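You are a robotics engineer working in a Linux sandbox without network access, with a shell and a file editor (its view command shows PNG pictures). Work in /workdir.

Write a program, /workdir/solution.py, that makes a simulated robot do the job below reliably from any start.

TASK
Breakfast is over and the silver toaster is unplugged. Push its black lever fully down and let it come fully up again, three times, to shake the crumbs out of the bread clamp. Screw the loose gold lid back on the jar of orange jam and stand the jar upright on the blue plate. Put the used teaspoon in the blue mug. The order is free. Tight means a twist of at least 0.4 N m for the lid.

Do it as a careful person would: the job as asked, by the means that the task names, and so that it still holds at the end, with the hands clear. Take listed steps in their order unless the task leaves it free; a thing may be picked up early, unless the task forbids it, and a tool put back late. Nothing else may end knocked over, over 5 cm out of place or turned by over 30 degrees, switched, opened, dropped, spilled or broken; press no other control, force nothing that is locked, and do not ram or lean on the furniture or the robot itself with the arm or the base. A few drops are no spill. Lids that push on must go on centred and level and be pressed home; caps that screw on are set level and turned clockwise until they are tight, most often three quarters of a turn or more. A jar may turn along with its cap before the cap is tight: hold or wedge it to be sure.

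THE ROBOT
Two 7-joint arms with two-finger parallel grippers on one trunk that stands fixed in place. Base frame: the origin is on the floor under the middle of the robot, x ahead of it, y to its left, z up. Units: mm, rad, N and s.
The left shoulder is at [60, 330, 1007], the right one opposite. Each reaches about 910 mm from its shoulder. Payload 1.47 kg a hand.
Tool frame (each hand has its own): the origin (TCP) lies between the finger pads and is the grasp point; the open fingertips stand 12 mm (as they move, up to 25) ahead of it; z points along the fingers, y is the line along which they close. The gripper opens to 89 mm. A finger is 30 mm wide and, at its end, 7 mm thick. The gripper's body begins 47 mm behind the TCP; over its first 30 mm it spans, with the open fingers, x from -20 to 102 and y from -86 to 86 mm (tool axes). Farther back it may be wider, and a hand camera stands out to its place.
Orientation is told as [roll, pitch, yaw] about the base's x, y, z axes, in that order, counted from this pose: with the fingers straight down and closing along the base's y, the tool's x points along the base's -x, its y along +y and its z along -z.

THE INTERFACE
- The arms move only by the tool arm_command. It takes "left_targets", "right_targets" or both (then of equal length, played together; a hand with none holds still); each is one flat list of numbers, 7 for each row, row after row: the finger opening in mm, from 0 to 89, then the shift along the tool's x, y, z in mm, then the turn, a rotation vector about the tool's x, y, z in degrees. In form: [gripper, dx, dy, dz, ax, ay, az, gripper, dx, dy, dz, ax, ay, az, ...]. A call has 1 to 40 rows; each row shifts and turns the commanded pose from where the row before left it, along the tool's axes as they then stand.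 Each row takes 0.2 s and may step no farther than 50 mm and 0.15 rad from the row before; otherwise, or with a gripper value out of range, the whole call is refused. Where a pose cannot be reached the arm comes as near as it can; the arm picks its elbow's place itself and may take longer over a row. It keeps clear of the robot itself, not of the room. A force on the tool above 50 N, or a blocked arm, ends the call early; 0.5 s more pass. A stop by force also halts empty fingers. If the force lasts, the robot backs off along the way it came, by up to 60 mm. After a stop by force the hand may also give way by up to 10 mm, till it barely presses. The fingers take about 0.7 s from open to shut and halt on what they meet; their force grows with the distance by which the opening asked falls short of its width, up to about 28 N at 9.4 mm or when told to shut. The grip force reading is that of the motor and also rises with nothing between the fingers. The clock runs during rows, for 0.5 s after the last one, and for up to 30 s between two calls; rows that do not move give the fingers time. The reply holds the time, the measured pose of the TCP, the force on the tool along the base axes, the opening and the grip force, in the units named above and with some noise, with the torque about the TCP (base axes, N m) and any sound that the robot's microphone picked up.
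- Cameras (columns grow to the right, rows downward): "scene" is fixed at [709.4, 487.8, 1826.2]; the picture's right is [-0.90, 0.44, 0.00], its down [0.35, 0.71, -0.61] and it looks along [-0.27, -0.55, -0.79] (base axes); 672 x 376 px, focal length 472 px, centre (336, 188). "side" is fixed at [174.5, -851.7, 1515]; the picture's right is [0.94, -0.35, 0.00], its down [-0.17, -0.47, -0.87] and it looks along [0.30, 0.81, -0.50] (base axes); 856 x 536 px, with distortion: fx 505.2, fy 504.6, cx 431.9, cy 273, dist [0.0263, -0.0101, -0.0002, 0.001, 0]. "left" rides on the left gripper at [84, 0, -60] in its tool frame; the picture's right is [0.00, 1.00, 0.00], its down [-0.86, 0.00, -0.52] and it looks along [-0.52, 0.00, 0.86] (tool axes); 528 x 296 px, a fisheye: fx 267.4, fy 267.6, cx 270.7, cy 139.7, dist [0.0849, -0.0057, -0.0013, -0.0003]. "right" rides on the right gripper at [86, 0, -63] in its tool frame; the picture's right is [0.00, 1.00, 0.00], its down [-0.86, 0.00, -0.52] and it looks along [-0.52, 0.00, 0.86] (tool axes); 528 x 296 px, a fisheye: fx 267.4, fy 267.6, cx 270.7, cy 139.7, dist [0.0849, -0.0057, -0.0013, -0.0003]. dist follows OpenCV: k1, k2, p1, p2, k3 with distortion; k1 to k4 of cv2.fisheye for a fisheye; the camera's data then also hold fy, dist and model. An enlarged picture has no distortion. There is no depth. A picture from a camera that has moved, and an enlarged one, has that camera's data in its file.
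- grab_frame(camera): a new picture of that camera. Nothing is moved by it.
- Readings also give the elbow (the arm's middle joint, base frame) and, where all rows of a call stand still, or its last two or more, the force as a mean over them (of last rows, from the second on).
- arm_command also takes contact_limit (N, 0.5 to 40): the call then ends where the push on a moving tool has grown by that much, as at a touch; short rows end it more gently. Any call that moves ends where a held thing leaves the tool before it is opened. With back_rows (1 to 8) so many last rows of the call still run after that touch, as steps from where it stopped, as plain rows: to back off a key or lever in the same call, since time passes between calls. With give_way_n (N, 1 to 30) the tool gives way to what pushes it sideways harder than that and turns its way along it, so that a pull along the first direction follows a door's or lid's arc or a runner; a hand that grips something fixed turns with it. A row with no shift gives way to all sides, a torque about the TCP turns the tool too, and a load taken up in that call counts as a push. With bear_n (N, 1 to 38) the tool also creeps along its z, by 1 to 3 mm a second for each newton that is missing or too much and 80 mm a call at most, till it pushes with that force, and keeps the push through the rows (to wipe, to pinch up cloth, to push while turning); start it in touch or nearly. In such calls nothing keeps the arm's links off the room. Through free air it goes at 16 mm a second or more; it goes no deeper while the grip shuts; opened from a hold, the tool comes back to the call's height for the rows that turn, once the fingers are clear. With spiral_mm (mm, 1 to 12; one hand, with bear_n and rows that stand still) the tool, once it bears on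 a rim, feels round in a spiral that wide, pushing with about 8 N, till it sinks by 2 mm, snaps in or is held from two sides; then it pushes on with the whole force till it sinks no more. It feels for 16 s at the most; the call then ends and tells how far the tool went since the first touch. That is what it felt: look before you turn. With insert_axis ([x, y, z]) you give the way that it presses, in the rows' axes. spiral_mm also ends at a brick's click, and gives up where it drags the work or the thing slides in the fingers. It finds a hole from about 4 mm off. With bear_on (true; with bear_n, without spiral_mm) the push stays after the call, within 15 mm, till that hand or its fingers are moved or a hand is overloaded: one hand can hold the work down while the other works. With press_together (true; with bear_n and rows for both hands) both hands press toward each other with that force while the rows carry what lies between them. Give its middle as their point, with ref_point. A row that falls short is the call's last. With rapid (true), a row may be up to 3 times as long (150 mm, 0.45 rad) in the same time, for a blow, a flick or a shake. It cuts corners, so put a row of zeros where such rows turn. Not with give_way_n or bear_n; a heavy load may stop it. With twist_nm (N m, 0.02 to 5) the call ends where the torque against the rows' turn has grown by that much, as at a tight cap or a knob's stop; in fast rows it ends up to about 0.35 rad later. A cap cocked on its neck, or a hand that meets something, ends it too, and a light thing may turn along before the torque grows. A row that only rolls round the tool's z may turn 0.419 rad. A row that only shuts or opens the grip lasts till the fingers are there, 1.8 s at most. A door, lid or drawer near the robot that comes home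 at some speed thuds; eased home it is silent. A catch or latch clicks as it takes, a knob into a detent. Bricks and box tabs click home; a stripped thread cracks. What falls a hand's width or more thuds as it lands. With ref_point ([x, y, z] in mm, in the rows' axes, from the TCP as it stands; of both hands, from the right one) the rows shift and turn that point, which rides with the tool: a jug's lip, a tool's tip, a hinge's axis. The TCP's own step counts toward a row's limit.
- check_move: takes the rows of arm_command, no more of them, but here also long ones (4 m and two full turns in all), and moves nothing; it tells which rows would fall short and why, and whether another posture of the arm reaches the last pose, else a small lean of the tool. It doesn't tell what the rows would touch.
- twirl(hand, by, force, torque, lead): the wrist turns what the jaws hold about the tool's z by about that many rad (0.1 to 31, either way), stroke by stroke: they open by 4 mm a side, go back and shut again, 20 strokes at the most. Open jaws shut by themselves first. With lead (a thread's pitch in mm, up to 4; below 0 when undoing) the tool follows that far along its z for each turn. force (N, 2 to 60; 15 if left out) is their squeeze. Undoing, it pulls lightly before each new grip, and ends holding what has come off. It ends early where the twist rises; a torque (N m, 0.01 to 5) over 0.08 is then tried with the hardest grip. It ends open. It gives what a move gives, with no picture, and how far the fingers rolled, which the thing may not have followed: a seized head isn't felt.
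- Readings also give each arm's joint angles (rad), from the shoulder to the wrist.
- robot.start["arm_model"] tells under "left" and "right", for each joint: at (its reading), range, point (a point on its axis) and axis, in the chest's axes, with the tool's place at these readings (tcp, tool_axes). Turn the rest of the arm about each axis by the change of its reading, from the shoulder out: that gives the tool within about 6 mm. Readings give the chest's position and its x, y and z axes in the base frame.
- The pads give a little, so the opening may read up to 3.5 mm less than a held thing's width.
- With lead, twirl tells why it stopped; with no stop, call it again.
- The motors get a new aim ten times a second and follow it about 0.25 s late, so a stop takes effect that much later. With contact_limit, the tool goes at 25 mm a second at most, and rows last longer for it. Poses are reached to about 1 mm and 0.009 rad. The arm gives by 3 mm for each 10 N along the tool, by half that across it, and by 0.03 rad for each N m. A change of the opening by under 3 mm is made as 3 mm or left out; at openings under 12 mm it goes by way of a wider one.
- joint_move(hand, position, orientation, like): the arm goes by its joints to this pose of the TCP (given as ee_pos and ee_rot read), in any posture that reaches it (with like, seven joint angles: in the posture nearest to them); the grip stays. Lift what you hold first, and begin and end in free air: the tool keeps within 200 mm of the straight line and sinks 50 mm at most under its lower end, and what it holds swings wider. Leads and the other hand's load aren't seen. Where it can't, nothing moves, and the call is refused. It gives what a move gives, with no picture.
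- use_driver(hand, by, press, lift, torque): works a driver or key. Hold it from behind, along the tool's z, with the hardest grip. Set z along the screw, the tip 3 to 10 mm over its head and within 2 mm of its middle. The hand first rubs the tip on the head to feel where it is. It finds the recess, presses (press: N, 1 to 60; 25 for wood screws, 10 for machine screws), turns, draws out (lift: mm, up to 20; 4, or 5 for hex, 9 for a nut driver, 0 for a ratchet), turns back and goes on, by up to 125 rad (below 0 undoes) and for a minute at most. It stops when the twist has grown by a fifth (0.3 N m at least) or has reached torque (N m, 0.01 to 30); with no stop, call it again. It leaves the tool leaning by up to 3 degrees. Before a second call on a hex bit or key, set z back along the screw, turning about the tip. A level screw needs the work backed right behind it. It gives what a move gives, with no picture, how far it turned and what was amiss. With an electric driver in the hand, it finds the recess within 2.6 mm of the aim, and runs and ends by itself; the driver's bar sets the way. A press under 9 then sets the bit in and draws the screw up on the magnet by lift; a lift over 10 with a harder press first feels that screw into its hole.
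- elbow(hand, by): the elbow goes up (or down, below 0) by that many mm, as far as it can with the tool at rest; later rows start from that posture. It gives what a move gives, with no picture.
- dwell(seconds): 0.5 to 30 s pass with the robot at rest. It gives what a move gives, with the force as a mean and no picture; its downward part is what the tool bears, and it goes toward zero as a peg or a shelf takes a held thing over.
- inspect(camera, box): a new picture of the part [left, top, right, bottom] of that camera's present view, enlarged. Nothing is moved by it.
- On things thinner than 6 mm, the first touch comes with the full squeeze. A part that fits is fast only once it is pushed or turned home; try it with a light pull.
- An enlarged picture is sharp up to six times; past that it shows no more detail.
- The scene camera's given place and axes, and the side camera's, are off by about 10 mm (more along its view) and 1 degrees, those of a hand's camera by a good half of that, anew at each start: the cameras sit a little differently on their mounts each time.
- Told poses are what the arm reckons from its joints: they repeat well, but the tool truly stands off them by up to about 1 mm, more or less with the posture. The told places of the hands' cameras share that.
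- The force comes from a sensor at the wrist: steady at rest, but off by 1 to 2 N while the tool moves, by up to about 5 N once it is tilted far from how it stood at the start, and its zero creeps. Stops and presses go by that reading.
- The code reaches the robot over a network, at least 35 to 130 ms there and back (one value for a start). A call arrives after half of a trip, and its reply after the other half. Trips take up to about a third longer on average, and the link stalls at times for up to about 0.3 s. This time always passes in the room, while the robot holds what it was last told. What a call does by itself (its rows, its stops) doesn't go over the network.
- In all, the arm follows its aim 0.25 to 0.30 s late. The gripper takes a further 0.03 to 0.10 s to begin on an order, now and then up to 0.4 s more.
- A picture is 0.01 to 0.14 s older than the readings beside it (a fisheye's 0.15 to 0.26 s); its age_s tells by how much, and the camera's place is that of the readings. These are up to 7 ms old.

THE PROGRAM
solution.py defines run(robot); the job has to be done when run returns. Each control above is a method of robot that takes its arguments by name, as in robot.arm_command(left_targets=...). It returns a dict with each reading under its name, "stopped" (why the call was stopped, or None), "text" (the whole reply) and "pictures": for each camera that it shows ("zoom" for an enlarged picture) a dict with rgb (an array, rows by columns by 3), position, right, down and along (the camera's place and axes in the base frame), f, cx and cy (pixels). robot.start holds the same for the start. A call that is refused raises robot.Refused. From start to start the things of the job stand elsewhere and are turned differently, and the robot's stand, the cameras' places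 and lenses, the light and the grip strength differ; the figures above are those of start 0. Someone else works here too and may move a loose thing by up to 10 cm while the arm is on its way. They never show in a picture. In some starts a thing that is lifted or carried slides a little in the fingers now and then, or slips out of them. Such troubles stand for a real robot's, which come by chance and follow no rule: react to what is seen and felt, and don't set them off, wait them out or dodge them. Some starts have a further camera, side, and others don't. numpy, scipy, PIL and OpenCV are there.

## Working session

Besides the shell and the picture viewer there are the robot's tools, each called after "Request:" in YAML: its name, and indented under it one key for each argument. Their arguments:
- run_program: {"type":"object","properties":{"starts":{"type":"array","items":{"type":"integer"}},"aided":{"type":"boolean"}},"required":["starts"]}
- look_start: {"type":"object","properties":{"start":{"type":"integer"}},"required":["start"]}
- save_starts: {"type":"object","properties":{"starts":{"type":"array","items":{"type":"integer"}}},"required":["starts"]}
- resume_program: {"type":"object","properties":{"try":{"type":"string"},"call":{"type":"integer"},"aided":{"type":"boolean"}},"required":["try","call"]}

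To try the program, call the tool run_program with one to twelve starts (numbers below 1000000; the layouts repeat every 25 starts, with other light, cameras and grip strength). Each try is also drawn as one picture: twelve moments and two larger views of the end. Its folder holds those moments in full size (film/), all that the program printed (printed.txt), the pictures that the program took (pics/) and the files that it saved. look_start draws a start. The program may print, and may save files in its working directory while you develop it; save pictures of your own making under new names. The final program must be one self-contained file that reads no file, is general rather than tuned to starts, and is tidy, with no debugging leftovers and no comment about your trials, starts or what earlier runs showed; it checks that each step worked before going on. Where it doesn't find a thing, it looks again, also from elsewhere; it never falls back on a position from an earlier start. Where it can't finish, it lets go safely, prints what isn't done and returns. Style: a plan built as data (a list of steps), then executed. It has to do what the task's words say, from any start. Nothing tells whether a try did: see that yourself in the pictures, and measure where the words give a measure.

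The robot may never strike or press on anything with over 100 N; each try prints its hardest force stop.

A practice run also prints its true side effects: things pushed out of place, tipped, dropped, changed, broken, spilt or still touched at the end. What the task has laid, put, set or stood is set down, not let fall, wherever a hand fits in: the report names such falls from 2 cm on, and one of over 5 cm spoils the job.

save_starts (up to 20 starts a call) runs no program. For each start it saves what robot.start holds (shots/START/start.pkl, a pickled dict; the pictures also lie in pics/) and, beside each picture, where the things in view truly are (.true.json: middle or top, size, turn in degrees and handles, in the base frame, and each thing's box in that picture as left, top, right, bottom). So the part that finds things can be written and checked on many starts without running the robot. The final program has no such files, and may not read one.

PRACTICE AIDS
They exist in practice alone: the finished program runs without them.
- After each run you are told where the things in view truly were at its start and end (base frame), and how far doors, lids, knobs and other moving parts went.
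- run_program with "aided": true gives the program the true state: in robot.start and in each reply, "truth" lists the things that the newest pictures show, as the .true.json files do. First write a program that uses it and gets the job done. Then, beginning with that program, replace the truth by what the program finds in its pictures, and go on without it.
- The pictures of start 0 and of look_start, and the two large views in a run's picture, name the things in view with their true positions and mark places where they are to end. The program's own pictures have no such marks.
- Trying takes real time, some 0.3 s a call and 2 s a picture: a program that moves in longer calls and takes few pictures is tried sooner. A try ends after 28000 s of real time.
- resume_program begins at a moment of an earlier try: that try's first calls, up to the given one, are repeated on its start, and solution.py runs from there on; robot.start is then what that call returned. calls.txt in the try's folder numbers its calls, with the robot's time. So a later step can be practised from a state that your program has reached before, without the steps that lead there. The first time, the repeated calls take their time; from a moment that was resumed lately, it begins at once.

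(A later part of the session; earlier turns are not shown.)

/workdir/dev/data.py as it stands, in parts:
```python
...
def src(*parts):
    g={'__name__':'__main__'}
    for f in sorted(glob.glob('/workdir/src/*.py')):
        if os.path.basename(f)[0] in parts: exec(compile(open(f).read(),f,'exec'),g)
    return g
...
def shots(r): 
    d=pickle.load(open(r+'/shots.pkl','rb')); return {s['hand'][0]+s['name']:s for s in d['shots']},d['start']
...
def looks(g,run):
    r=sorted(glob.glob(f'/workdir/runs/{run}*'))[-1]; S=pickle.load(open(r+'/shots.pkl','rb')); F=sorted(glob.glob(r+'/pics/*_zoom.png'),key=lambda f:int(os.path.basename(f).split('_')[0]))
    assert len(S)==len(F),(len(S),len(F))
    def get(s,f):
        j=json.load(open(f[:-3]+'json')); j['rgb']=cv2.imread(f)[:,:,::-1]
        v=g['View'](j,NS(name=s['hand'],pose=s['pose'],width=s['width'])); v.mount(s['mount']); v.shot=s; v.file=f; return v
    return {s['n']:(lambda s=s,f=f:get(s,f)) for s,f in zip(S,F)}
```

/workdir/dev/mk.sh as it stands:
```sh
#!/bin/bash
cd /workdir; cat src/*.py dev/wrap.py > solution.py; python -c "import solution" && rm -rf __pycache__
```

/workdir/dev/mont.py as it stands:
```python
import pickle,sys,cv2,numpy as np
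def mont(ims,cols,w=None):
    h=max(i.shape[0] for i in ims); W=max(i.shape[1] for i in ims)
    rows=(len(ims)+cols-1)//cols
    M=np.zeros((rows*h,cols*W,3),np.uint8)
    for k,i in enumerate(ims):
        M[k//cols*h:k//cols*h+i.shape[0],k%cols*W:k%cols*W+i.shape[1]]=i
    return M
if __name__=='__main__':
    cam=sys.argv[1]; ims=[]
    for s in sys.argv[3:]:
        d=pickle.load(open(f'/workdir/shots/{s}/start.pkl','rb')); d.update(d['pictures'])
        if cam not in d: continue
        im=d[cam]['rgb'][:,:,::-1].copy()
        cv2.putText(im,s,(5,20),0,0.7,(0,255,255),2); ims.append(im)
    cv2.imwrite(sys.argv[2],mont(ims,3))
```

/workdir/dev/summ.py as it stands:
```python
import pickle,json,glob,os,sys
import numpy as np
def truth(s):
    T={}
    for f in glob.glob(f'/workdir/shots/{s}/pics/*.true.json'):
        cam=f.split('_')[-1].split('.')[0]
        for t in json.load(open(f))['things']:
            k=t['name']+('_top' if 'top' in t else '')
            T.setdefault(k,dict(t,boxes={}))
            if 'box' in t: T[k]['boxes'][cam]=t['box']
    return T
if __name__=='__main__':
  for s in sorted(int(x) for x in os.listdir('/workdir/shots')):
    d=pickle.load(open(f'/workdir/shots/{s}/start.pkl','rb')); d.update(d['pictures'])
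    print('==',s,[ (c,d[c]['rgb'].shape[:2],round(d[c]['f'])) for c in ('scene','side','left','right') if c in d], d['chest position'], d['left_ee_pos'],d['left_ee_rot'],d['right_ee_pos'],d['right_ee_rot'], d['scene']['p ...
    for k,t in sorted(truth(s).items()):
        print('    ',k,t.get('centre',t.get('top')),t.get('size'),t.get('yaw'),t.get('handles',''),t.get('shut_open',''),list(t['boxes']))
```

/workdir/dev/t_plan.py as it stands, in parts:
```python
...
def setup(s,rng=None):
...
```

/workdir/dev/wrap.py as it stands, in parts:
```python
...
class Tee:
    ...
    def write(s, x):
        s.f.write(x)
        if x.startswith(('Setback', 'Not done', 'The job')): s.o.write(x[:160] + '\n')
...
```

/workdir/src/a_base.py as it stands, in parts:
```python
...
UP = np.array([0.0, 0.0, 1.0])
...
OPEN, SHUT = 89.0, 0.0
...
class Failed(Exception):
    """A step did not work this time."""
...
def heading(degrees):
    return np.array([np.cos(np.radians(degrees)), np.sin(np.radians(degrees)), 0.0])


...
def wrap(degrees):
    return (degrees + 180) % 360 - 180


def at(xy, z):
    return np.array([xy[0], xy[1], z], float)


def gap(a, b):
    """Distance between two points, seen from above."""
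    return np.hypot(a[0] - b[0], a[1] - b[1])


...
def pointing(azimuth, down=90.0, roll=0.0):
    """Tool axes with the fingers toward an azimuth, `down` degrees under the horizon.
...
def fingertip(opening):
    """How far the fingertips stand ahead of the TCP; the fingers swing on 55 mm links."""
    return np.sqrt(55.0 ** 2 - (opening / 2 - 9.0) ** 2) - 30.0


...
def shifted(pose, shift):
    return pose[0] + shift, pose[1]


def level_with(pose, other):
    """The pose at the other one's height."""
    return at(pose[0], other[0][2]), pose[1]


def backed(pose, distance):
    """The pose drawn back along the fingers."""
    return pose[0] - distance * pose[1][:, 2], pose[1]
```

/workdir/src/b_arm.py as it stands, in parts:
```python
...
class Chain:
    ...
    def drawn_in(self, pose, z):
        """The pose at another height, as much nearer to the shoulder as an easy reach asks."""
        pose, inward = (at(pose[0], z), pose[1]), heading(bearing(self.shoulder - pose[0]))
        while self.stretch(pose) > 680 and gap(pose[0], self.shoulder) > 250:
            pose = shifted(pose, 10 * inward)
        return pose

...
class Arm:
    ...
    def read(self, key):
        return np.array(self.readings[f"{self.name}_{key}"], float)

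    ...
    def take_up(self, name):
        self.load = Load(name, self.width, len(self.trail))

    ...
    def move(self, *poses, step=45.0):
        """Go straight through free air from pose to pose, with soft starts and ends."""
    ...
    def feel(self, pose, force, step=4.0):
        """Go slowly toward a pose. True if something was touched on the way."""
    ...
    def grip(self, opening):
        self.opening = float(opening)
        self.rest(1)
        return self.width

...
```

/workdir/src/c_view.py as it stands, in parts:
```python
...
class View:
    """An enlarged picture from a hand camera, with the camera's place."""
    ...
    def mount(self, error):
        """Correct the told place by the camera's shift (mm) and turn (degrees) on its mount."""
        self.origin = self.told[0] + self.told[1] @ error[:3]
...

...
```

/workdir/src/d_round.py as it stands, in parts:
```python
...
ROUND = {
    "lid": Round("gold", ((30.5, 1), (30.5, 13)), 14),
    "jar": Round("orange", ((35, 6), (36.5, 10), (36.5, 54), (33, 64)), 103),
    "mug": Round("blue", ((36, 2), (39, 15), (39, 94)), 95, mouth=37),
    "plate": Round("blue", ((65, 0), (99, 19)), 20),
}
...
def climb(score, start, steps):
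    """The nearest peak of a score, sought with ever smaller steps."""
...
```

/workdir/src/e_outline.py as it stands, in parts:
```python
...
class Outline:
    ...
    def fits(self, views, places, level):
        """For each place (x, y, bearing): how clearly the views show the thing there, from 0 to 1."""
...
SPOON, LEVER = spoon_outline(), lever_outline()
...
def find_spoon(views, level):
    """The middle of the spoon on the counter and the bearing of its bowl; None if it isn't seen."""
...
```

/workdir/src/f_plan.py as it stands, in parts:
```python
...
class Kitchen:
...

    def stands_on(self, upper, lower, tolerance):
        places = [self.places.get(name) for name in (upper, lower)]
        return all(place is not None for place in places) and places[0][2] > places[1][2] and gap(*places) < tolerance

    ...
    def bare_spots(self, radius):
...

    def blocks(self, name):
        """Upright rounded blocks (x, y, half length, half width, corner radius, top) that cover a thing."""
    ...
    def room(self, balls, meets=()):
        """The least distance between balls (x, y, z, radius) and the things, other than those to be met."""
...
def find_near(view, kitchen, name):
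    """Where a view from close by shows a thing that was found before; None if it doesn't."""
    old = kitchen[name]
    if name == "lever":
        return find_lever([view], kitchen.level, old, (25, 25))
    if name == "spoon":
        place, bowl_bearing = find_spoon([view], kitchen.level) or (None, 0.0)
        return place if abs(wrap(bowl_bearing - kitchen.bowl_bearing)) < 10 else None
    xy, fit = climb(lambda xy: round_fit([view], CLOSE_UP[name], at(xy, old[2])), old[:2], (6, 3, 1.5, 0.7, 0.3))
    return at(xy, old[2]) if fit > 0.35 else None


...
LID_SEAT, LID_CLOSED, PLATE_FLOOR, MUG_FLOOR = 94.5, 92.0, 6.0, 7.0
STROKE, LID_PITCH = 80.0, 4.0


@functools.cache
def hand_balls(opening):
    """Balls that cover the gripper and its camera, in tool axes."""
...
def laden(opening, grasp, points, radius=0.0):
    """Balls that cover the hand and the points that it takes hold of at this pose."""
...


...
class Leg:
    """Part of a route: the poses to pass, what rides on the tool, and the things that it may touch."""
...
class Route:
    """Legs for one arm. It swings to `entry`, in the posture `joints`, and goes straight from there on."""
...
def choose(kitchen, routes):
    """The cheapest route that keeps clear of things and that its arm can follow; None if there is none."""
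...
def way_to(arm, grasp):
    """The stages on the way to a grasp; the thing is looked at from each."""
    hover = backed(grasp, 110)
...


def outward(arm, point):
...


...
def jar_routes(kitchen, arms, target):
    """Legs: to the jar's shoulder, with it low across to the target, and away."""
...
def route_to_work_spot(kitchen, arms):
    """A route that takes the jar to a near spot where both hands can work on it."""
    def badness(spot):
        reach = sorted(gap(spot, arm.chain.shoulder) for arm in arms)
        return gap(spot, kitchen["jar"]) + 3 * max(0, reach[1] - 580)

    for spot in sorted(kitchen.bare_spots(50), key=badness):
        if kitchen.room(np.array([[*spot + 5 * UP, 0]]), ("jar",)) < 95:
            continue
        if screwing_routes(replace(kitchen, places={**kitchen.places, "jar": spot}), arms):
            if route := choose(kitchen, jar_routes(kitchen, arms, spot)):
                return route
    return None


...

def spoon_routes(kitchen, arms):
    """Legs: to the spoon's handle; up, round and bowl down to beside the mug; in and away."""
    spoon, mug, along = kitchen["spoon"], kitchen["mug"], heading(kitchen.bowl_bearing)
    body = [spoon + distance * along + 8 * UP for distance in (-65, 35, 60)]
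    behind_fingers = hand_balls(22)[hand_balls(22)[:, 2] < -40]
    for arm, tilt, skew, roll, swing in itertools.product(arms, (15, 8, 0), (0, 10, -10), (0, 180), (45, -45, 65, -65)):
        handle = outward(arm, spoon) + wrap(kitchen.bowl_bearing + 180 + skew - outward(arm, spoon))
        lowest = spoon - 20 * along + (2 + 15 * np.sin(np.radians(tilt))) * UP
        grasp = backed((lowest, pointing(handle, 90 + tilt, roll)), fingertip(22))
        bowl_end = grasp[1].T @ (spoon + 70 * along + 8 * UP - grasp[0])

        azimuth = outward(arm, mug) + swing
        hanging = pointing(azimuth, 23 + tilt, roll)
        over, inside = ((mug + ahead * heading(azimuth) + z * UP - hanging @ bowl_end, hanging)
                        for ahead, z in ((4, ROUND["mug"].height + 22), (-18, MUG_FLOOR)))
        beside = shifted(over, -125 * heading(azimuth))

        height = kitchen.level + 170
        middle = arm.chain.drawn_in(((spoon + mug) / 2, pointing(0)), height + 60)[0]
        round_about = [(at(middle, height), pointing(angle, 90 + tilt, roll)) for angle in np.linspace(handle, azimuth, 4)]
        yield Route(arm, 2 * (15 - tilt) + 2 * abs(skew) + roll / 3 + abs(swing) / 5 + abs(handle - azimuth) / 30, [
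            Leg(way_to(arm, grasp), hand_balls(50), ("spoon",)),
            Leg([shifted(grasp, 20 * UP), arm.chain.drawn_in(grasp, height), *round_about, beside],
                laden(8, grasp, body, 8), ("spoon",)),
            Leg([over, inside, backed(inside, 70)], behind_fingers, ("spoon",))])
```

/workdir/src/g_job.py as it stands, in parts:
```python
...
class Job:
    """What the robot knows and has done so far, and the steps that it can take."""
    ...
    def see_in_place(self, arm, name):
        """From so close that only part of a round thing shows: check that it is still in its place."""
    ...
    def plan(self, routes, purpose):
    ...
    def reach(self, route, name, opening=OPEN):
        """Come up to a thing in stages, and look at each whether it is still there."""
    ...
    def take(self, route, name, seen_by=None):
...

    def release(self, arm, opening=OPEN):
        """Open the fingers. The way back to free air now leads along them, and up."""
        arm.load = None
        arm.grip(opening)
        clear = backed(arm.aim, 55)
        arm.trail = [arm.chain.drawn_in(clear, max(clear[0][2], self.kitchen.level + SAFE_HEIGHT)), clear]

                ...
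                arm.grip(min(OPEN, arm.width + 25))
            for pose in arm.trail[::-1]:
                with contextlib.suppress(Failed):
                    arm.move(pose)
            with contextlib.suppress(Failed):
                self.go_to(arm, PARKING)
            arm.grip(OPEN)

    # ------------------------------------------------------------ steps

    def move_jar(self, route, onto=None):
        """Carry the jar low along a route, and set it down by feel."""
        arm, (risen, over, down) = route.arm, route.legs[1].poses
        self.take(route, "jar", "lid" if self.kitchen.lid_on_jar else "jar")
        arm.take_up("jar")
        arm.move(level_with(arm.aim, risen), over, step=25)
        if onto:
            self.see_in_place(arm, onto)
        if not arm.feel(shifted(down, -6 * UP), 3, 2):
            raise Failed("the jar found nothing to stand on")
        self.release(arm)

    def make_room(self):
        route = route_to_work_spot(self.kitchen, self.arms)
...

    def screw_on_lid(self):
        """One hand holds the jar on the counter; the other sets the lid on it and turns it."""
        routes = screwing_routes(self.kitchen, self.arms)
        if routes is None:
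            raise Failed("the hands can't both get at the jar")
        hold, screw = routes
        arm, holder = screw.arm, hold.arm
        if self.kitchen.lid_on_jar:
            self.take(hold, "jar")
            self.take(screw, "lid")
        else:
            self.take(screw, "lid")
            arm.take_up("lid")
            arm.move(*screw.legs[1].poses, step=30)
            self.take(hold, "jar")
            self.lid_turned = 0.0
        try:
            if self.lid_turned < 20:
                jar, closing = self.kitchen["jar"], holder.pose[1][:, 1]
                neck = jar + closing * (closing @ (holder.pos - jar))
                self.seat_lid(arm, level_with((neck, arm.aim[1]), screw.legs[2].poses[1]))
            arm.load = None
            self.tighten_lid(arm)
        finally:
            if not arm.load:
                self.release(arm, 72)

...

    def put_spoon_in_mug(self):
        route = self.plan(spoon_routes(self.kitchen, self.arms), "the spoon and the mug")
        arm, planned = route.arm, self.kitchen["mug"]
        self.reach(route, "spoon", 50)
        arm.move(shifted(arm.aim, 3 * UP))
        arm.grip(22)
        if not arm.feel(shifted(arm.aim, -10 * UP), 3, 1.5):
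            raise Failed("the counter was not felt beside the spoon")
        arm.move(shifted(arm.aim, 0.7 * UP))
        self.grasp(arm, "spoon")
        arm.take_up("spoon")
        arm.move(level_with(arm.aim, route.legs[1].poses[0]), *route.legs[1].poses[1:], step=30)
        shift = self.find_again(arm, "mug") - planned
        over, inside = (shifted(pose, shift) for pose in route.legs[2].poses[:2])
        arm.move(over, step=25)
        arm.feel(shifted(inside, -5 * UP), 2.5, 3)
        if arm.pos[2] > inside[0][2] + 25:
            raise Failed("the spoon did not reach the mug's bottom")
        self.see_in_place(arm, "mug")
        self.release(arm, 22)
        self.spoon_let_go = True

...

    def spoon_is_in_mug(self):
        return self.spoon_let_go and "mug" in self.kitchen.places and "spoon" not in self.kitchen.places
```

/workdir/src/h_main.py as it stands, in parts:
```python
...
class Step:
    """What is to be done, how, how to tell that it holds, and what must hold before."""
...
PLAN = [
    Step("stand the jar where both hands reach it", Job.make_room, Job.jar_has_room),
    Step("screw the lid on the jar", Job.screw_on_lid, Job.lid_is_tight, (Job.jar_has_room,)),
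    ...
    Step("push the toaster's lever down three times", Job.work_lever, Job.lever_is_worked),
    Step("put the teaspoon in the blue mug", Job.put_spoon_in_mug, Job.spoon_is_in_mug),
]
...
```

```bash
cd /workdir/dev && cat sh.py data.py t_dbg.py
```

```text
from data import *
g=src(*'abc'); ims=[]; sc=float(os.environ.get('SC',0.7))
for a in sys.argv[2:]:
    run,ns=a.split(':'); L=looks(g,run)
    for n in ns.split(','):
        for k in ([k for k in L if int(n.split('-')[0])<=k<=int(n.split('-')[1])] if '-' in n else [int(n)]):
            im=cv2.resize(L[k]().rgb[:,:,::-1],None,fx=sc,fy=sc,interpolation=cv2.INTER_AREA); cv2.putText(im,f'{run} #{k}',(3,14),0,0.5,(0,255,255),1); ims.append(im)
cv2.imwrite('/workdir/dev/m.png',mont(ims,int(sys.argv[1])))
import sys,pickle,glob,os,time,numpy as np,cv2
sys.path.insert(0,'/workdir/dev')
from mont import mont
np.set_printoptions(suppress=True,precision=2,linewidth=200)
def src(*parts):
    g={'__name__':'__main__'}
    for f in sorted(glob.glob('/workdir/src/*.py')):
        if os.path.basename(f)[0] in parts: exec(compile(open(f).read(),f,'exec'),g)
    return g
RUNS=sorted(glob.glob('/workdir/runs/009_*')+glob.glob('/workdir/runs/010_*'))
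def shots(r): 
    d=pickle.load(open(r+'/shots.pkl','rb')); return {s['hand'][0]+s['name']:s for s in d['shots']},d['start']
def views(g,r,fix=False):
    S,st=shots(r); m,z=pickle.load(open(r+'/cal.pkl','rb')); V={}
    for k,s in S.items():
        if k.endswith('_raw'): continue
        v=mk(g,s); v.mount(m[s['hand']]); v.shot=s; v.name=k; V[k]=v
    T=list(S.values())[-1]['truth']
    return V,z,T
def ctr(t): return np.array(t.get('centre',t.get('top')))

from types import SimpleNamespace as NS
def mk(g,s): return g['View'](s['pic'],NS(name=s['hand'],pose=s['pose'],width=s['width']))

import json
def looks(g,run):
    r=sorted(glob.glob(f'/workdir/runs/{run}*'))[-1]; S=pickle.load(open(r+'/shots.pkl','rb')); F=sorted(glob.glob(r+'/pics/*_zoom.png'),key=lambda f:int(os.path.basename(f).split('_')[0]))
    assert len(S)==len(F),(len(S),len(F))
    def get(s,f):
        j=json.load(open(f[:-3]+'json')); j['rgb']=cv2.imread(f)[:,:,::-1]
        v=g['View'](j,NS(name=s['hand'],pose=s['pose'],width=s['width'])); v.mount(s['mount']); v.shot=s; v.file=f; return v
    return {s['n']:(lambda s=s,f=f:get(s,f)) for s,f in zip(S,F)}
from t_plan import *
import t_plan
def why(K,r):
    ch,poses=r.arm.chain,[p for l in r.legs for p in l.poses]
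    st=max(ch.stretch(p) for p in poses)
    if st>718: return f'stretch {st:.0f}'
    r.entry=ch.drawn_in(poses[0],max(poses[0][0][2],K.level+SAFE_HEIGHT))
    rm=hand_room(K,r)
    if rm<=6:
        per={n:float(np.round(hand_room(replace(K,places={**{k:v for k,v in K.places.items() if k in(n,'spoon')}}),r))) for n in K.places}
        return f'room {per}'
    o=[]
    for q in ch.postures(r.entry):
        p=ch.trace(q,[r.entry,*poses])
        o.append('notrace' if not p else f'links {K.room(np.concatenate([ch.link_balls(j) for j in p])):.0f}')
    return f'rm {rm:.0f} {o}'
if __name__=='__main__':
  K,arms=setup(3)
  print(len(K.bare_spots(50)),[s[:2].astype(int).tolist() for s in K.bare_spots(50) if K.room(np.array([[*s+5*UP,0]]),('jar',))>=95])
  for a in arms:
    for r in holder_routes(K,a): print(a.name,round(bearing(r.legs[0].poses[-1][1][:,2])),why(K,r))
```

```bash
cd /workdir/dev && python sh.py 3 016_start14:328,331,376 016_start15:330,333,378 016_start10:275,278 016_start17:332; cat > t_sp.py <<'E'
from data import *
g=src(*'abcde'); globals().update({k:v for k,v in g.items() if k!='__name__'})
for a in sys.argv[1:]:
    run,ns=a.split(':'); L=looks(g,run)
    for n in ns.split(','):
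        v=L[int(n)](); t=v.shot['truth']['teaspoon']; lev=v.shot['kitchen'][0]
        pl,fit=climb(lambda p:SPOON.fits([v],p,lev)[0],[*t['centre'][:2],t['yaw']],(3,1.5,.5))
        print(run,n,t['centre'],t['yaw'],'fit at truth',pl,round(fit,2),'found',find_spoon([v],lev), 'cool med',np.median(v.colours['cool']))
E
python t_sp.py 016_start14:328,331,376 016_start15:330,333,378 016_start10:275,278 016_start17:332; for s in 10 13 17; do grep -E "==     spoon" ../runs/016_start$s/log.txt; done
```

```text
016_start14 328 [508.0, -203.0, 922.0] -2.0 fit at truth [ 509.5 -204.    -2.5] 0.69 found (array([ 509.5 , -203.93,  915.34]), np.float64(357.5)) cool med -0.15803814
016_start14 331 [508.0, -203.0, 922.0] -2.0 fit at truth [ 508.  -203.5   -2. ] 0.68 found None cool med -0.15740621
016_start14 376 [508.0, -203.0, 922.0] -2.0 fit at truth [ 509.5 -203.5   -2.5] 0.67 found None cool med -0.15802526
016_start15 330 [457.0, -202.0, 922.0] -174.0 fit at truth [ 459.5 -202.  -174. ] 0.5 found (array([ 459.31, -201.32,  914.44]), np.float64(185.0)) cool med -0.15905356
016_start15 333 [457.0, -202.0, 922.0] -174.0 fit at truth [ 453.5 -202.  -173.5] 0.41 found None cool med -0.16966033
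016_start15 378 [457.0, -202.0, 922.0] -174.0 fit at truth [ 457. -202. -174.] 0.41 found None cool med -0.16804695
016_start10 275 [700.0, -189.0, 922.0] 130.0 fit at truth [ 700.5 -187.5  129.5] 0.69 found (array([ 700.77, -187.81,  914.84]), np.float64(129.5)) cool med -0.18470144
016_start10 278 [700.0, -189.0, 922.0] 130.0 fit at truth [ 700.5 -187.5  130. ] 0.69 found (array([ 699.71, -188.26,  914.84]), np.float64(128.5)) cool med -0.18341732
016_start17 332 [512.0, -392.0, 922.0] -120.0 fit at truth [ 513. -392. -120.] 0.56 found (array([ 512.95, -391.98,  914.34]), np.float64(240.0)) cool med -0.07779145
==     spoon [702.2, -190.6, 913.6] err [2.2, -1.6]
==     spoon [701.7, -190.8, 914.8] err [1.7, -1.8]
==     spoon [700.7, -188.8, 914.8] err [0.7, 0.2]
==     spoon [701.9, -190.2, 914.8] err [1.9, -1.2]
==     spoon [701.2, -189.4, 914.8] err [1.2, -0.4]
==     spoon [666.9, -123.1, 914.8] err [1.9, -1.1]
==     spoon [563.4, -322.3, 918.0] err [0.4, 0.7]
==     spoon [564.4, -322.2, 914.5] err [1.4, 0.8]
==     spoon [564.0, -322.1, 914.5] err [1.0, 0.9]
==     spoon [564.1, -322.6, 914.5] err [1.1, 0.4]
==     spoon [564.4, -322.8, 914.5] err [1.4, 0.2]
==     spoon [564.2, -322.8, 914.5] err [1.2, 0.2]
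==     spoon [499.3, -306.0, 914.5] err [1.3, 1.0]
==     spoon [512.9, -391.3, 913.2] err [0.9, 0.7]
==     spoon [512.6, -391.5, 914.3] err [0.6, 0.5]
==     spoon [513.1, -390.7, 914.3] err [1.1, 1.3]
==     spoon [512.3, -391.8, 914.3] err [0.3, 0.2]
==     spoon [513.1, -391.0, 914.3] err [1.1, 1.0]
==     spoon [513.3, -390.2, 914.3] err [1.3, 1.8]
==     spoon [463.3, -336.1, 914.3] err [1.3, 1.9]
==     spoon [463.1, -337.4, 914.3] err [1.1, 0.6]
==     spoon [462.4, -337.5, 914.3] err [0.4, 0.5]
==     spoon [462.1, -337.5, 914.3] err [0.1, 0.5]
```

View /workdir/dev/m.png

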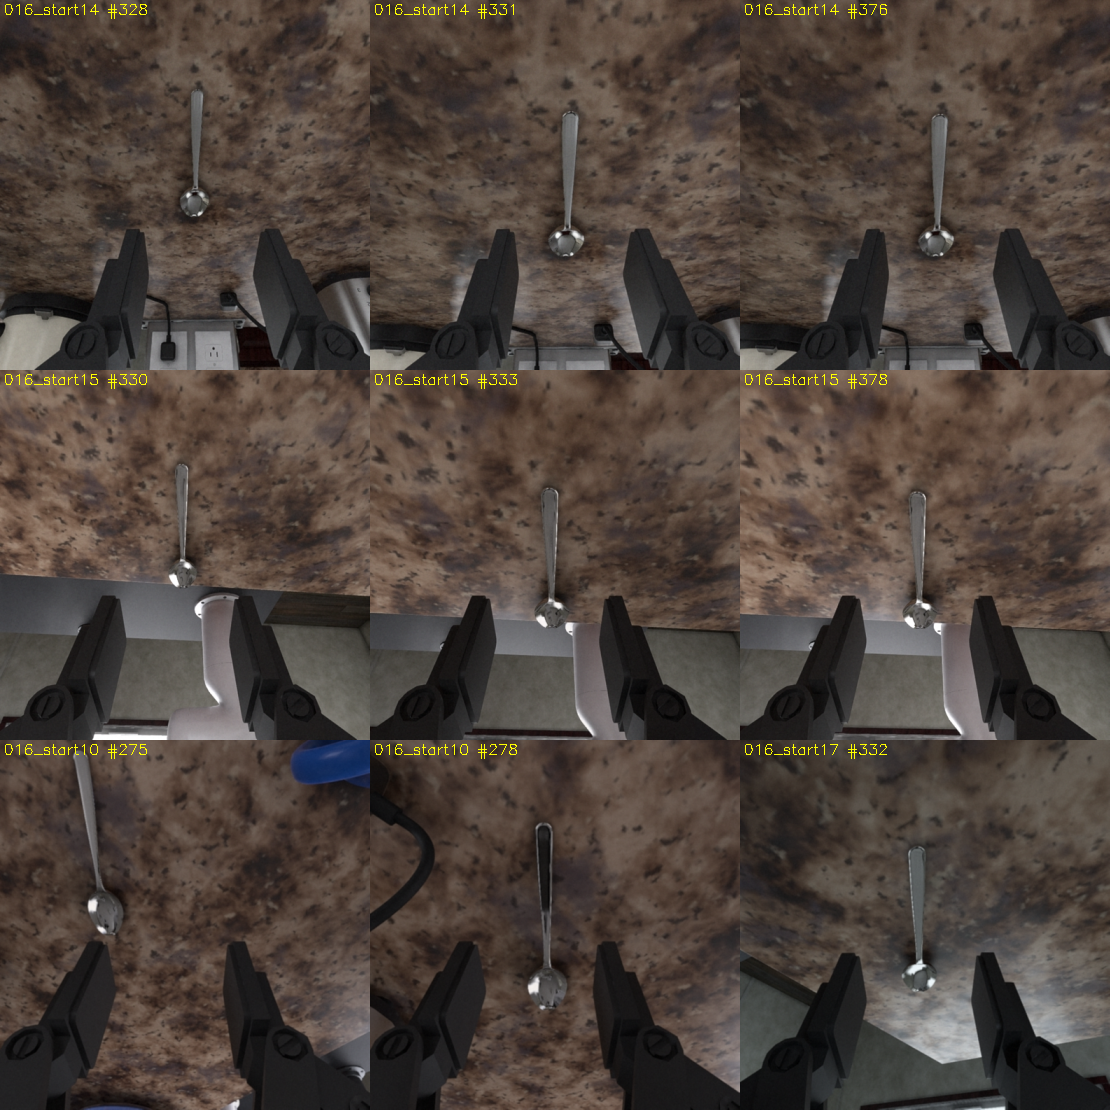

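```bash
cd /workdir/dev && nproc && cat > t_sp2.py <<'E'
from data import *
g=src(*'abcde'); globals().update({k:v for k,v in g.items() if k!='__name__'})
import re
rng=np.random.default_rng(0); T=[];F=[]
for r in sorted(glob.glob('../runs/01[3-9]_*')+glob.glob('../runs/0[2-9]?_*')):
    run=os.path.basename(r); log=open(r+'/log.txt').read(); ns=[int(x) for x in re.findall(r'#(\d+) inspect \w+\n== near spoon',log)]
    S=pickle.load(open(r+'/shots.pkl','rb')); Fs=sorted(glob.glob(r+'/pics/*_zoom.png'),key=lambda f:int(os.path.basename(f).split('_')[0]))
    if len(S)!=len(Fs): continue
    for s,f in zip(S,Fs):
        if s['n'] not in ns: continue
        j=json.load(open(f[:-3]+'json')); j['rgb']=cv2.imread(f)[:,:,::-1]
        v=View(j,NS(name=s['hand'],pose=s['pose'],width=s['width'])); v.mount(s['mount'])
        t=s['truth']['teaspoon']; lev,P,bb=s['kitchen']; old=P['spoon']
        sc=lambda p:SPOON.fits([v],p,lev)[0]
        pl,fit=climb(sc,[*old[:2],bb],(3,1.5,.5)); moved=gap(old,t['centre'])>15
        e=pl[:2]-t['centre'][:2]; a=heading(t['yaw'])[:2]
        (F if moved else T).append((fit,run,s['n'],round(e@a,1),round(e@[-a[1],a[0]],1),round(wrap(pl[2]-t['yaw']),1)))
        for _ in range(10):
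            d=heading(rng.uniform(0,360))[:2]*rng.uniform(40,90); st=[*(t['centre'][:2]+d),t['yaw']+rng.uniform(-10,10)]
            pl,fit=climb(sc,st,(3,1.5,.5))
            if gap(pl,st)<15: F.append((fit,run,s['n'],'rnd'))
print(len(T),sorted(T)[:6]); print('worst along',sorted(T,key=lambda t:-abs(t[3]))[:3]); print('worst across',sorted(T,key=lambda t:-abs(t[4]))[:3]); print(len(F),sorted(F)[::-1][:6])
E
python t_sp2.py | sed 's/np.float64//g'
```

```text
2
70 [((0.40292625243847185), '016_start15', 468, (2.9), (0.5), (0.0)), ((0.40800475157224214), '016_start15', 378, (0.2), (-0.1), (0.0)), ((0.41885077953338623), '016_start15', 333, (-0.7), (0.9), (0.0)), ((0.43119595601008487), '016_start15', 423, (-1.6), (0.1), (-0.5)), ((0.5027897999836848), '016_start15', 465, (-2.3), (-0.4), (-1.0)), ((0.5059496256021353), '016_start15', 420, (-2.5), (-0.0), (-0.5))]
worst along [((0.6979998258443979), '015_start7', 285, (3.1), (1.0), (-1.0)), ((0.40292625243847185), '016_start15', 468, (2.9), (0.5), (0.0)), ((0.6704751344827505), '016_start16', 328, (-2.7), (0.5), (0.5))]
worst across [((0.7004132637610802), '015_start9', 326, (-0.0), (1.9), (-0.5)), ((0.6933876184316782), '015_start9', 329, (2.3), (1.6), (-1.5)), ((0.6835036552869357), '015_start4', 281, (0.6), (-1.5), (0.0))]Traceback (most recent call last):
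  File "/workdir/dev/t_sp2.py", line 22, in <module>
    print(len(T),sorted(T)[:6]); print('worst along',sorted(T,key=lambda t:-abs(t[3]))[:3]); print('worst across',sorted(T,key=lambda t:-abs(t[4]))[:3]); print(len(F),sorted(F)[::-1][:6])
                                                                                                                                                                       ~~~~~~^^^
numpy._core._exceptions._UFuncNoLoopError: ufunc 'greater' did not contain a loop with signature matching types (<class 'numpy.dtypes.Float64DType'>, <class 'numpy.dtypes.StrDType'>) -> None
```

```bash
cd /workdir/dev && cat > t_spl.py <<'E'
from t_plan import *
from multiprocessing import Pool
def case(a):
    s,seed=a; rng=np.random.default_rng(seed*100+s); K,arms=setup(s); P=K.places
    P['jar']=K['plate']+[0,0,6]; P['lid']=K['jar']+[0,0,95]; old,ob=P['spoon'],K.bowl_bearing
    for _ in range(300):
        P['spoon']=old+heading(rng.uniform(0,360))*rng.uniform(55,100); K.bowl_bearing=ob+rng.uniform(-15,15); B=np.array(K.blocks('spoon'))
        if (B[:,0]-B[:,4]).min()>K.edge-10 and K.room(np.c_[B[:,:2],np.full(len(B),920.),np.zeros(len(B))],('spoon',))>20: break
    if s==17 and seed==0: P['spoon']=at((462,-338),915); K.bowl_bearing=-124
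    r=choose(K,spoon_routes(K,arms)); fb=None
    if r is None and 'route_to_lay_spoon' in globals(): fb=route_to_lay_spoon(K,arms)
    al=heading(K.bowl_bearing); m=K['mug']-K['spoon']
    return s,seed,r is not None,fb is not None,P['spoon'][:2].round().tolist(),round(K.bowl_bearing),'mug rel',round(m@al),round(np.cross(al,m)[2])
if __name__=='__main__':
    R=Pool(os.cpu_count()).map(case,[(s,k) for s in range(25) for k in range(int(sys.argv[1]))],chunksize=1)
    print(len(R),'direct',sum(r[2] for r in R),'fallback',sum(r[3] for r in R))
    for r in R:
        if not r[2] and not r[3]: print(r)
E
time OMP_NUM_THREADS=1 python t_spl.py 8
```

```text
200 direct 181 fallback 0
(3, 0, False, False, [738.0, -66.0], 87, 'mug rel', -133, 260)
(6, 2, False, False, [466.0, -265.0], 110, 'mug rel', -103, -64)
(7, 3, False, False, [500.0, -342.0], 112, 'mug rel', -52, -65)
(7, 7, False, False, [458.0, -364.0], 118, 'mug rel', -59, -106)
(8, 0, False, False, [554.0, -287.0], -163, 'mug rel', -94, -53)
(10, 0, False, False, [762.0, -207.0], 140, 'mug rel', 7, 230)
(10, 1, False, False, [771.0, -222.0], 136, 'mug rel', 10, 225)
(10, 2, False, False, [685.0, -273.0], 127, 'mug rel', -36, 125)
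(10, 7, False, False, [707.0, -130.0], 137, 'mug rel', -95, 249)
(16, 0, False, False, [505.0, -271.0], 44, 'mug rel', -20, -95)
(16, 2, False, False, [516.0, -247.0], 54, 'mug rel', -60, -96)
(16, 6, False, False, [504.0, -264.0], 65, 'mug rel', -58, -86)
(16, 7, False, False, [492.0, -285.0], 64, 'mug rel', -33, -89)
(17, 0, False, False, [462.0, -338.0], -124, 'mug rel', -70, -74)
(21, 1, False, False, [573.0, -164.0], 86, 'mug rel', 13, 87)
(21, 2, False, False, [555.0, -94.0], 88, 'mug rel', -52, 66)
(21, 6, False, False, [577.0, -72.0], 71, 'mug rel', -97, 62)
(21, 7, False, False, [573.0, -66.0], 89, 'mug rel', -79, 85)
(23, 5, False, False, [657.0, -216.0], -88, 'mug rel', -57, 99)
real	2m26.334s
user	4m48.992s
sys	0m0.326s
```

```bash
cd /workdir && python - <<'E'
def sub(f,a,b):
    s=open(f).read(); assert s.count(a)==1,(f,a,s.count(a)); open(f,'w').write(s.replace(a,b))
sub('src/f_plan.py','''        place, bowl_bearing = find_spoon([view], kitchen.level) or (None, 0.0)
        return place if abs(wrap(bowl_bearing - kitchen.bowl_bearing)) < 10 else None
''','''        place, fit = climb(lambda place: SPOON.fits([view], place, old[2])[0], [*old[:2], kitchen.bowl_bearing], (3, 1.5, 0.5))
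        return at(place, old[2]) if fit > 0.3 else None
''')
s=open('src/f_plan.py').read()
i=s.index('def spoon_routes')
s=s[:i]+'''def spoon_grasp(kitchen, where, rot):
    """The fingertips just over the counter, round the spoon at `where` from its middle; and the hand with the spoon."""
    spoon, along = kitchen["spoon"], heading(kitchen.bowl_bearing)
    grasp = backed((spoon + where * along + (2 + 15 * abs(rot[2, 0])) * UP, rot), fingertip(22))
    return grasp, laden(8, grasp, [spoon + distance * along + 8 * UP for distance in (-65, 35, 60)], 8)


def spoon_routes(kitchen, arms):
    """Legs: to the spoon's handle; up, round and bowl down to beside the mug; in and away."""
    spoon, mug = kitchen["spoon"], kitchen["mug"]
    behind_fingers = hand_balls(22)[hand_balls(22)[:, 2] < -40]
    for arm, tilt, skew, roll, swing in itertools.product(arms, (15, 8, 0), (0, 10, -10), (0, 180), (45, -45, 65, -65)):
        handle = outward(arm, spoon) + wrap(kitchen.bowl_bearing + 180 + skew - outward(arm, spoon))
        grasp, with_spoon = spoon_grasp(kitchen, -20, pointing(handle, 90 + tilt, roll))
        bowl_end = grasp[1].T @ (spoon + 70 * heading(kitchen.bowl_bearing) + 8 * UP - grasp[0])

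        azimuth = outward(arm, mug) + swing
        hanging = pointing(azimuth, 23 + tilt, roll)
        over, inside = ((mug + ahead * heading(azimuth) + z * UP - hanging @ bowl_end, hanging)
                        for ahead, z in ((4, ROUND["mug"].height + 22), (-18, MUG_FLOOR)))
        beside = shifted(over, -125 * heading(azimuth))

        height = kitchen.level + 170
        middle = arm.chain.drawn_in(((spoon + mug) / 2, pointing(0)), height + 60)[0]
        round_about = [(at(middle, height), pointing(angle, 90 + tilt, roll)) for angle in np.linspace(handle, azimuth, 4)]
        yield Route(arm, 2 * (15 - tilt) + 2 * abs(skew) + roll / 3 + abs(swing) / 5 + abs(handle - azimuth) / 30, [
            Leg(way_to(arm, grasp), hand_balls(50), ("spoon",)),
            Leg([shifted(grasp, 20 * UP), arm.chain.drawn_in(grasp, height), *round_about, beside], with_spoon, ("spoon",)),
            Leg([over, inside, backed(inside, 70)], behind_fingers, ("spoon",))])


def spoon_shifting_routes(kitchen, arms, target):
    """Legs: to any part of the spoon's handle, and with it across to the target."""
    shift = target - kitchen["spoon"]
    for arm, where, facing, skew, down, lift in itertools.product(
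            arms, (-20, 8, -45), (0, 180), (0, 20, -20), (90, 105, 75, 60), (25, 125)):
        grasp, with_spoon = spoon_grasp(kitchen, where, pointing(kitchen.bowl_bearing + facing + skew, down))
        risen = arm.chain.drawn_in(grasp, grasp[0][2] + lift)
        yield Route(arm, abs(where + 10) / 2 + abs(skew) + abs(down - 90) / 2 + lift / 3, [
            Leg(way_to(arm, grasp), hand_balls(50), ("spoon",)),
            Leg([risen, shifted(grasp, shift + lift * UP), shifted(grasp, shift)], with_spoon, ("spoon",))])


def route_to_lay_spoon(kitchen, arms):
    """A route that takes the spoon to an open spot, from which a hand can bring it to the mug."""
    def badness(spot):
        return gap(spot, kitchen["spoon"]) + 3 * max(0, 150 - kitchen.room(np.array([[*spot + 5 * UP, 0]]), ("spoon",)))

    for spot in sorted(kitchen.bare_spots(70), key=badness)[:45:3]:
        if choose(kitchen.with_thing("spoon", spot), spoon_routes(kitchen.with_thing("spoon", spot), arms)):
            if route := choose(kitchen, spoon_shifting_routes(kitchen, arms, spot)):
                return route
    return None
'''
open('src/f_plan.py','w').write(s)
sub('src/f_plan.py','''    def stands_on(''','''    def with_thing(self, name, place):
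        return replace(self, places={**self.places, name: place})

    def stands_on(''')
sub('src/f_plan.py','replace(kitchen, places={**kitchen.places, "jar": spot})','kitchen.with_thing("jar", spot)')
E
cd dev; sed -i 's/sorted(F)\[::-1\]/sorted(F,key=lambda f:-f[0])/' t_sp2.py; python t_sp2.py | sed 's/np.float64//g' | tail -1; time OMP_NUM_THREADS=1 python t_spl.py 12
```

```text
722 [((0.18087852636070553), '016_start10', 330, 'rnd'), ((0.17192690418316767), '013_start1', 305, 'rnd'), ((0.15722723331147492), '015_start6', 340, 'rnd'), ((0.1351882517337799), '014_start2', 380, 'rnd'), ((0.1311194782073681), '014_start1', 328, 'rnd'), ((0.12484408776793898), '015_start9', 326, 'rnd')]
300 direct 270 fallback 28
(8, 10, False, False, [646.0, -296.0], -166, 'mug rel', -4, -88)
(10, 10, False, False, [765.0, -145.0], 143, 'mug rel', -17, 281)
real	3m53.286s
user	7m40.920s
sys	0m0.335s
```

```bash
cd /workdir && python - <<'E'
def sub(f,a,b,n=1):
    s=open(f).read(); assert s.count(a)==n,(f,a,s.count(a)); open(f,'w').write(s.replace(a,b))
P,J,M='src/f_plan.py','src/g_job.py','src/h_main.py'
sub(P,'fit > 0.3 else None','fit > 0.28 else None')
sub(P,'hand_balls(50)','hand_balls(SPOON_OPENING)',2)
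sub(P,'STROKE, LID_PITCH = 80.0, 4.0\n','STROKE, LID_PITCH = 80.0, 4.0\nSPOON_OPENING = 34.0\n')
sub(P,'(0, 20, -20), (90, 105','(0, 20, -20, 35, -35), (90, 105')
sub(P,'        risen = arm.chain.drawn_in(grasp, grasp[0][2] + lift)\n','')
sub(P,'Leg([risen, shifted(grasp, shift + lift * UP), shifted(grasp, shift)], with_spoon','Leg([shifted(grasp, way) for way in (lift * UP, lift * UP + shift, shift)], with_spoon')
sub(P,'''        if choose(kitchen.with_thing("spoon", spot), spoon_routes(kitchen.with_thing("spoon", spot), arms)):
''','''        afterwards = kitchen.with_thing("spoon", spot)
        if choose(afterwards, spoon_routes(afterwards, arms)):
''')
s=open(J).read()
i,j=s.index('    def move_jar('),s.index('    def screw_on_lid')
s=s[:i]+'''    def take_jar(self, route):
        self.take(route, "jar", "lid" if self.kitchen.lid_on_jar else "jar")
        route.arm.take_up("jar")

    def take_spoon(self, route):
        """Pinch the handle with the fingertips just clear of the counter."""
        arm = route.arm
        self.reach(route, "spoon", SPOON_OPENING)
        arm.move(shifted(arm.aim, 3 * UP))
        arm.grip(22)
        if not arm.feel(shifted(arm.aim, -10 * UP), 3, 1.5):
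            raise Failed("the counter was not felt beside the spoon")
        arm.move(shifted(arm.aim, 0.7 * UP))
        self.grasp(arm, "spoon")
        arm.take_up("spoon")

    def set_down(self, route, onto=None):
        """Carry the load low along a route, and set it down by feel."""
        arm, (risen, over, down) = route.arm, route.legs[1].poses
        arm.move(level_with(arm.aim, risen), over, step=25)
        if onto:
            self.see_in_place(arm, onto)
        if not arm.feel(shifted(down, -6 * UP), 3, 2):
            raise Failed(f"the {arm.load.name} found nothing to rest on")
        self.release(arm)

    # ------------------------------------------------------------ steps

    def make_room_for_jar(self):
        route = route_to_work_spot(self.kitchen, self.arms)
        if route is None:
            raise Failed("there is no spot where both hands can work on the jar")
        self.take_jar(route)
        self.set_down(route)

    def serve_jar(self):
        route = self.plan(jar_routes(self.kitchen, self.arms, self.kitchen["plate"] + PLATE_FLOOR * UP), "the plate")
        self.take_jar(route)
        self.set_down(route, onto="plate")

'''+s[j:]
s=s.replace('''    # ------------------------------------------------------------ steps

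    def take_jar''','''    def take_jar''')
i,j=s.index('    def put_spoon_in_mug('),s.index('        arm.move(level_with(arm.aim, route.legs[1].poses[0])')
s=s[:i]+'''    def make_room_for_spoon(self):
        route = route_to_lay_spoon(self.kitchen, self.arms)
        if route is None:
            raise Failed("there is no way to bring the spoon out in the open")
        self.take_spoon(route)
        self.set_down(route)

    def put_spoon_in_mug(self):
        route = self.plan(spoon_routes(self.kitchen, self.arms), "the spoon and the mug")
        arm, planned = route.arm, self.kitchen["mug"]
        self.take_spoon(route)
'''+s[j:]
open(J,'w').write(s)
sub(J,'''    def release(self, arm, opening=OPEN):
        """Open the fingers. The way back to free air now leads along them, and up."""
        arm.load = None
        arm.grip(opening)
''','''    def release(self, arm):
        """Open the fingers. The way back to free air now leads along them, and up."""
        arm.grip(RELEASES[arm.load.name if arm.load else "lid"])
        arm.load = None
''') if False else None
sub(J,'''        self.release(arm)

    # ---''','''        self.release(arm, min(OPEN, arm.width + 20))

    # ---''')
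sub(J,'''    def spoon_is_in_mug(self):''','''    def spoon_has_room(self):
        with contextlib.suppress(Failed):
            return self.spoon_is_in_mug() or choose(self.kitchen, spoon_routes(self.kitchen, self.arms)) is not None
        return False

    def spoon_is_in_mug(self):''')
sub(M,'Job.make_room,','Job.make_room_for_jar,')
sub(M,'''    Step("put the teaspoon in the blue mug", Job.put_spoon_in_mug, Job.spoon_is_in_mug),''','''    Step("lay the teaspoon where a hand can take it", Job.make_room_for_spoon, Job.spoon_has_room),
    Step("put the teaspoon in the blue mug", Job.put_spoon_in_mug, Job.spoon_is_in_mug, (Job.spoon_has_room,)),''')
E
dev/mk.sh; cd dev; time OMP_NUM_THREADS=1 python t_spl.py 12; grep -n -B2 -A3 Setback ../runs/016_start17/log.txt | sed -n 1,6p | cut -c1-100;  grep -B9 "STEP put the tea" ../runs/016_start17/log.txt | grep "^#" | cut -c1-60
```

```text
300 direct 271 fallback 28
(7, 10, False, False, [529.0, -265.0], 127, 'mug rel', -111, 22)
407-#337 601s arm r 1  p[526.6, -368.6, 943.9] F[0.2, 0.6, -0.4] T[-0.1, 0.03, -0.01] w22.1  | right
408-#338 602s arm r 1  p[526.7, -368.5, 944.0] F[0.1, 0.6, -0.6] T[-0.11, 0.02, 0.0] w0.0  | right j
409:Setback: the fingers missed the spoon
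410-#339 603s arm l 1  p[300.0, 430.2, 1280.2] F[-0.1, -0.1, 0.3] T[0.02, -0.02, -0.01] w88.7  | lef
411-#340 604s arm r 1  p[526.6, -368.6, 942.8] F[0.1, 0.5, -0.6] T[-0.1, 0.01, 0.0] w0.0  | right jo
412-#341 605s arm r 1  p[526.9, -368.3, 947.6] F[0.1, 0.6, -0.5] T[-0.12, 0.01, -0.01] w0.0  | right
#323 inspect left
#324 572s joi l 0  p[299.9, 430.4, 1280.1] F[-0.4, -0.2, 0.1
#378 inspect left
#379 664s joi l 0  p[299.7, 430.3, 1280.2] F[-0.1, -0.5, 0.4
#412 inspect left
#413 726s joi l 0  p[299.6, 430.3, 1280.4] F[0.1, -0.2, 0.5]
#446 inspect left
#447 790s joi l 0  p[299.6, 430.5, 1280.3] F[-0.2, -0.6, 1.0
real	4m29.034s
user	8m29.607s
sys	0m0.340s
```

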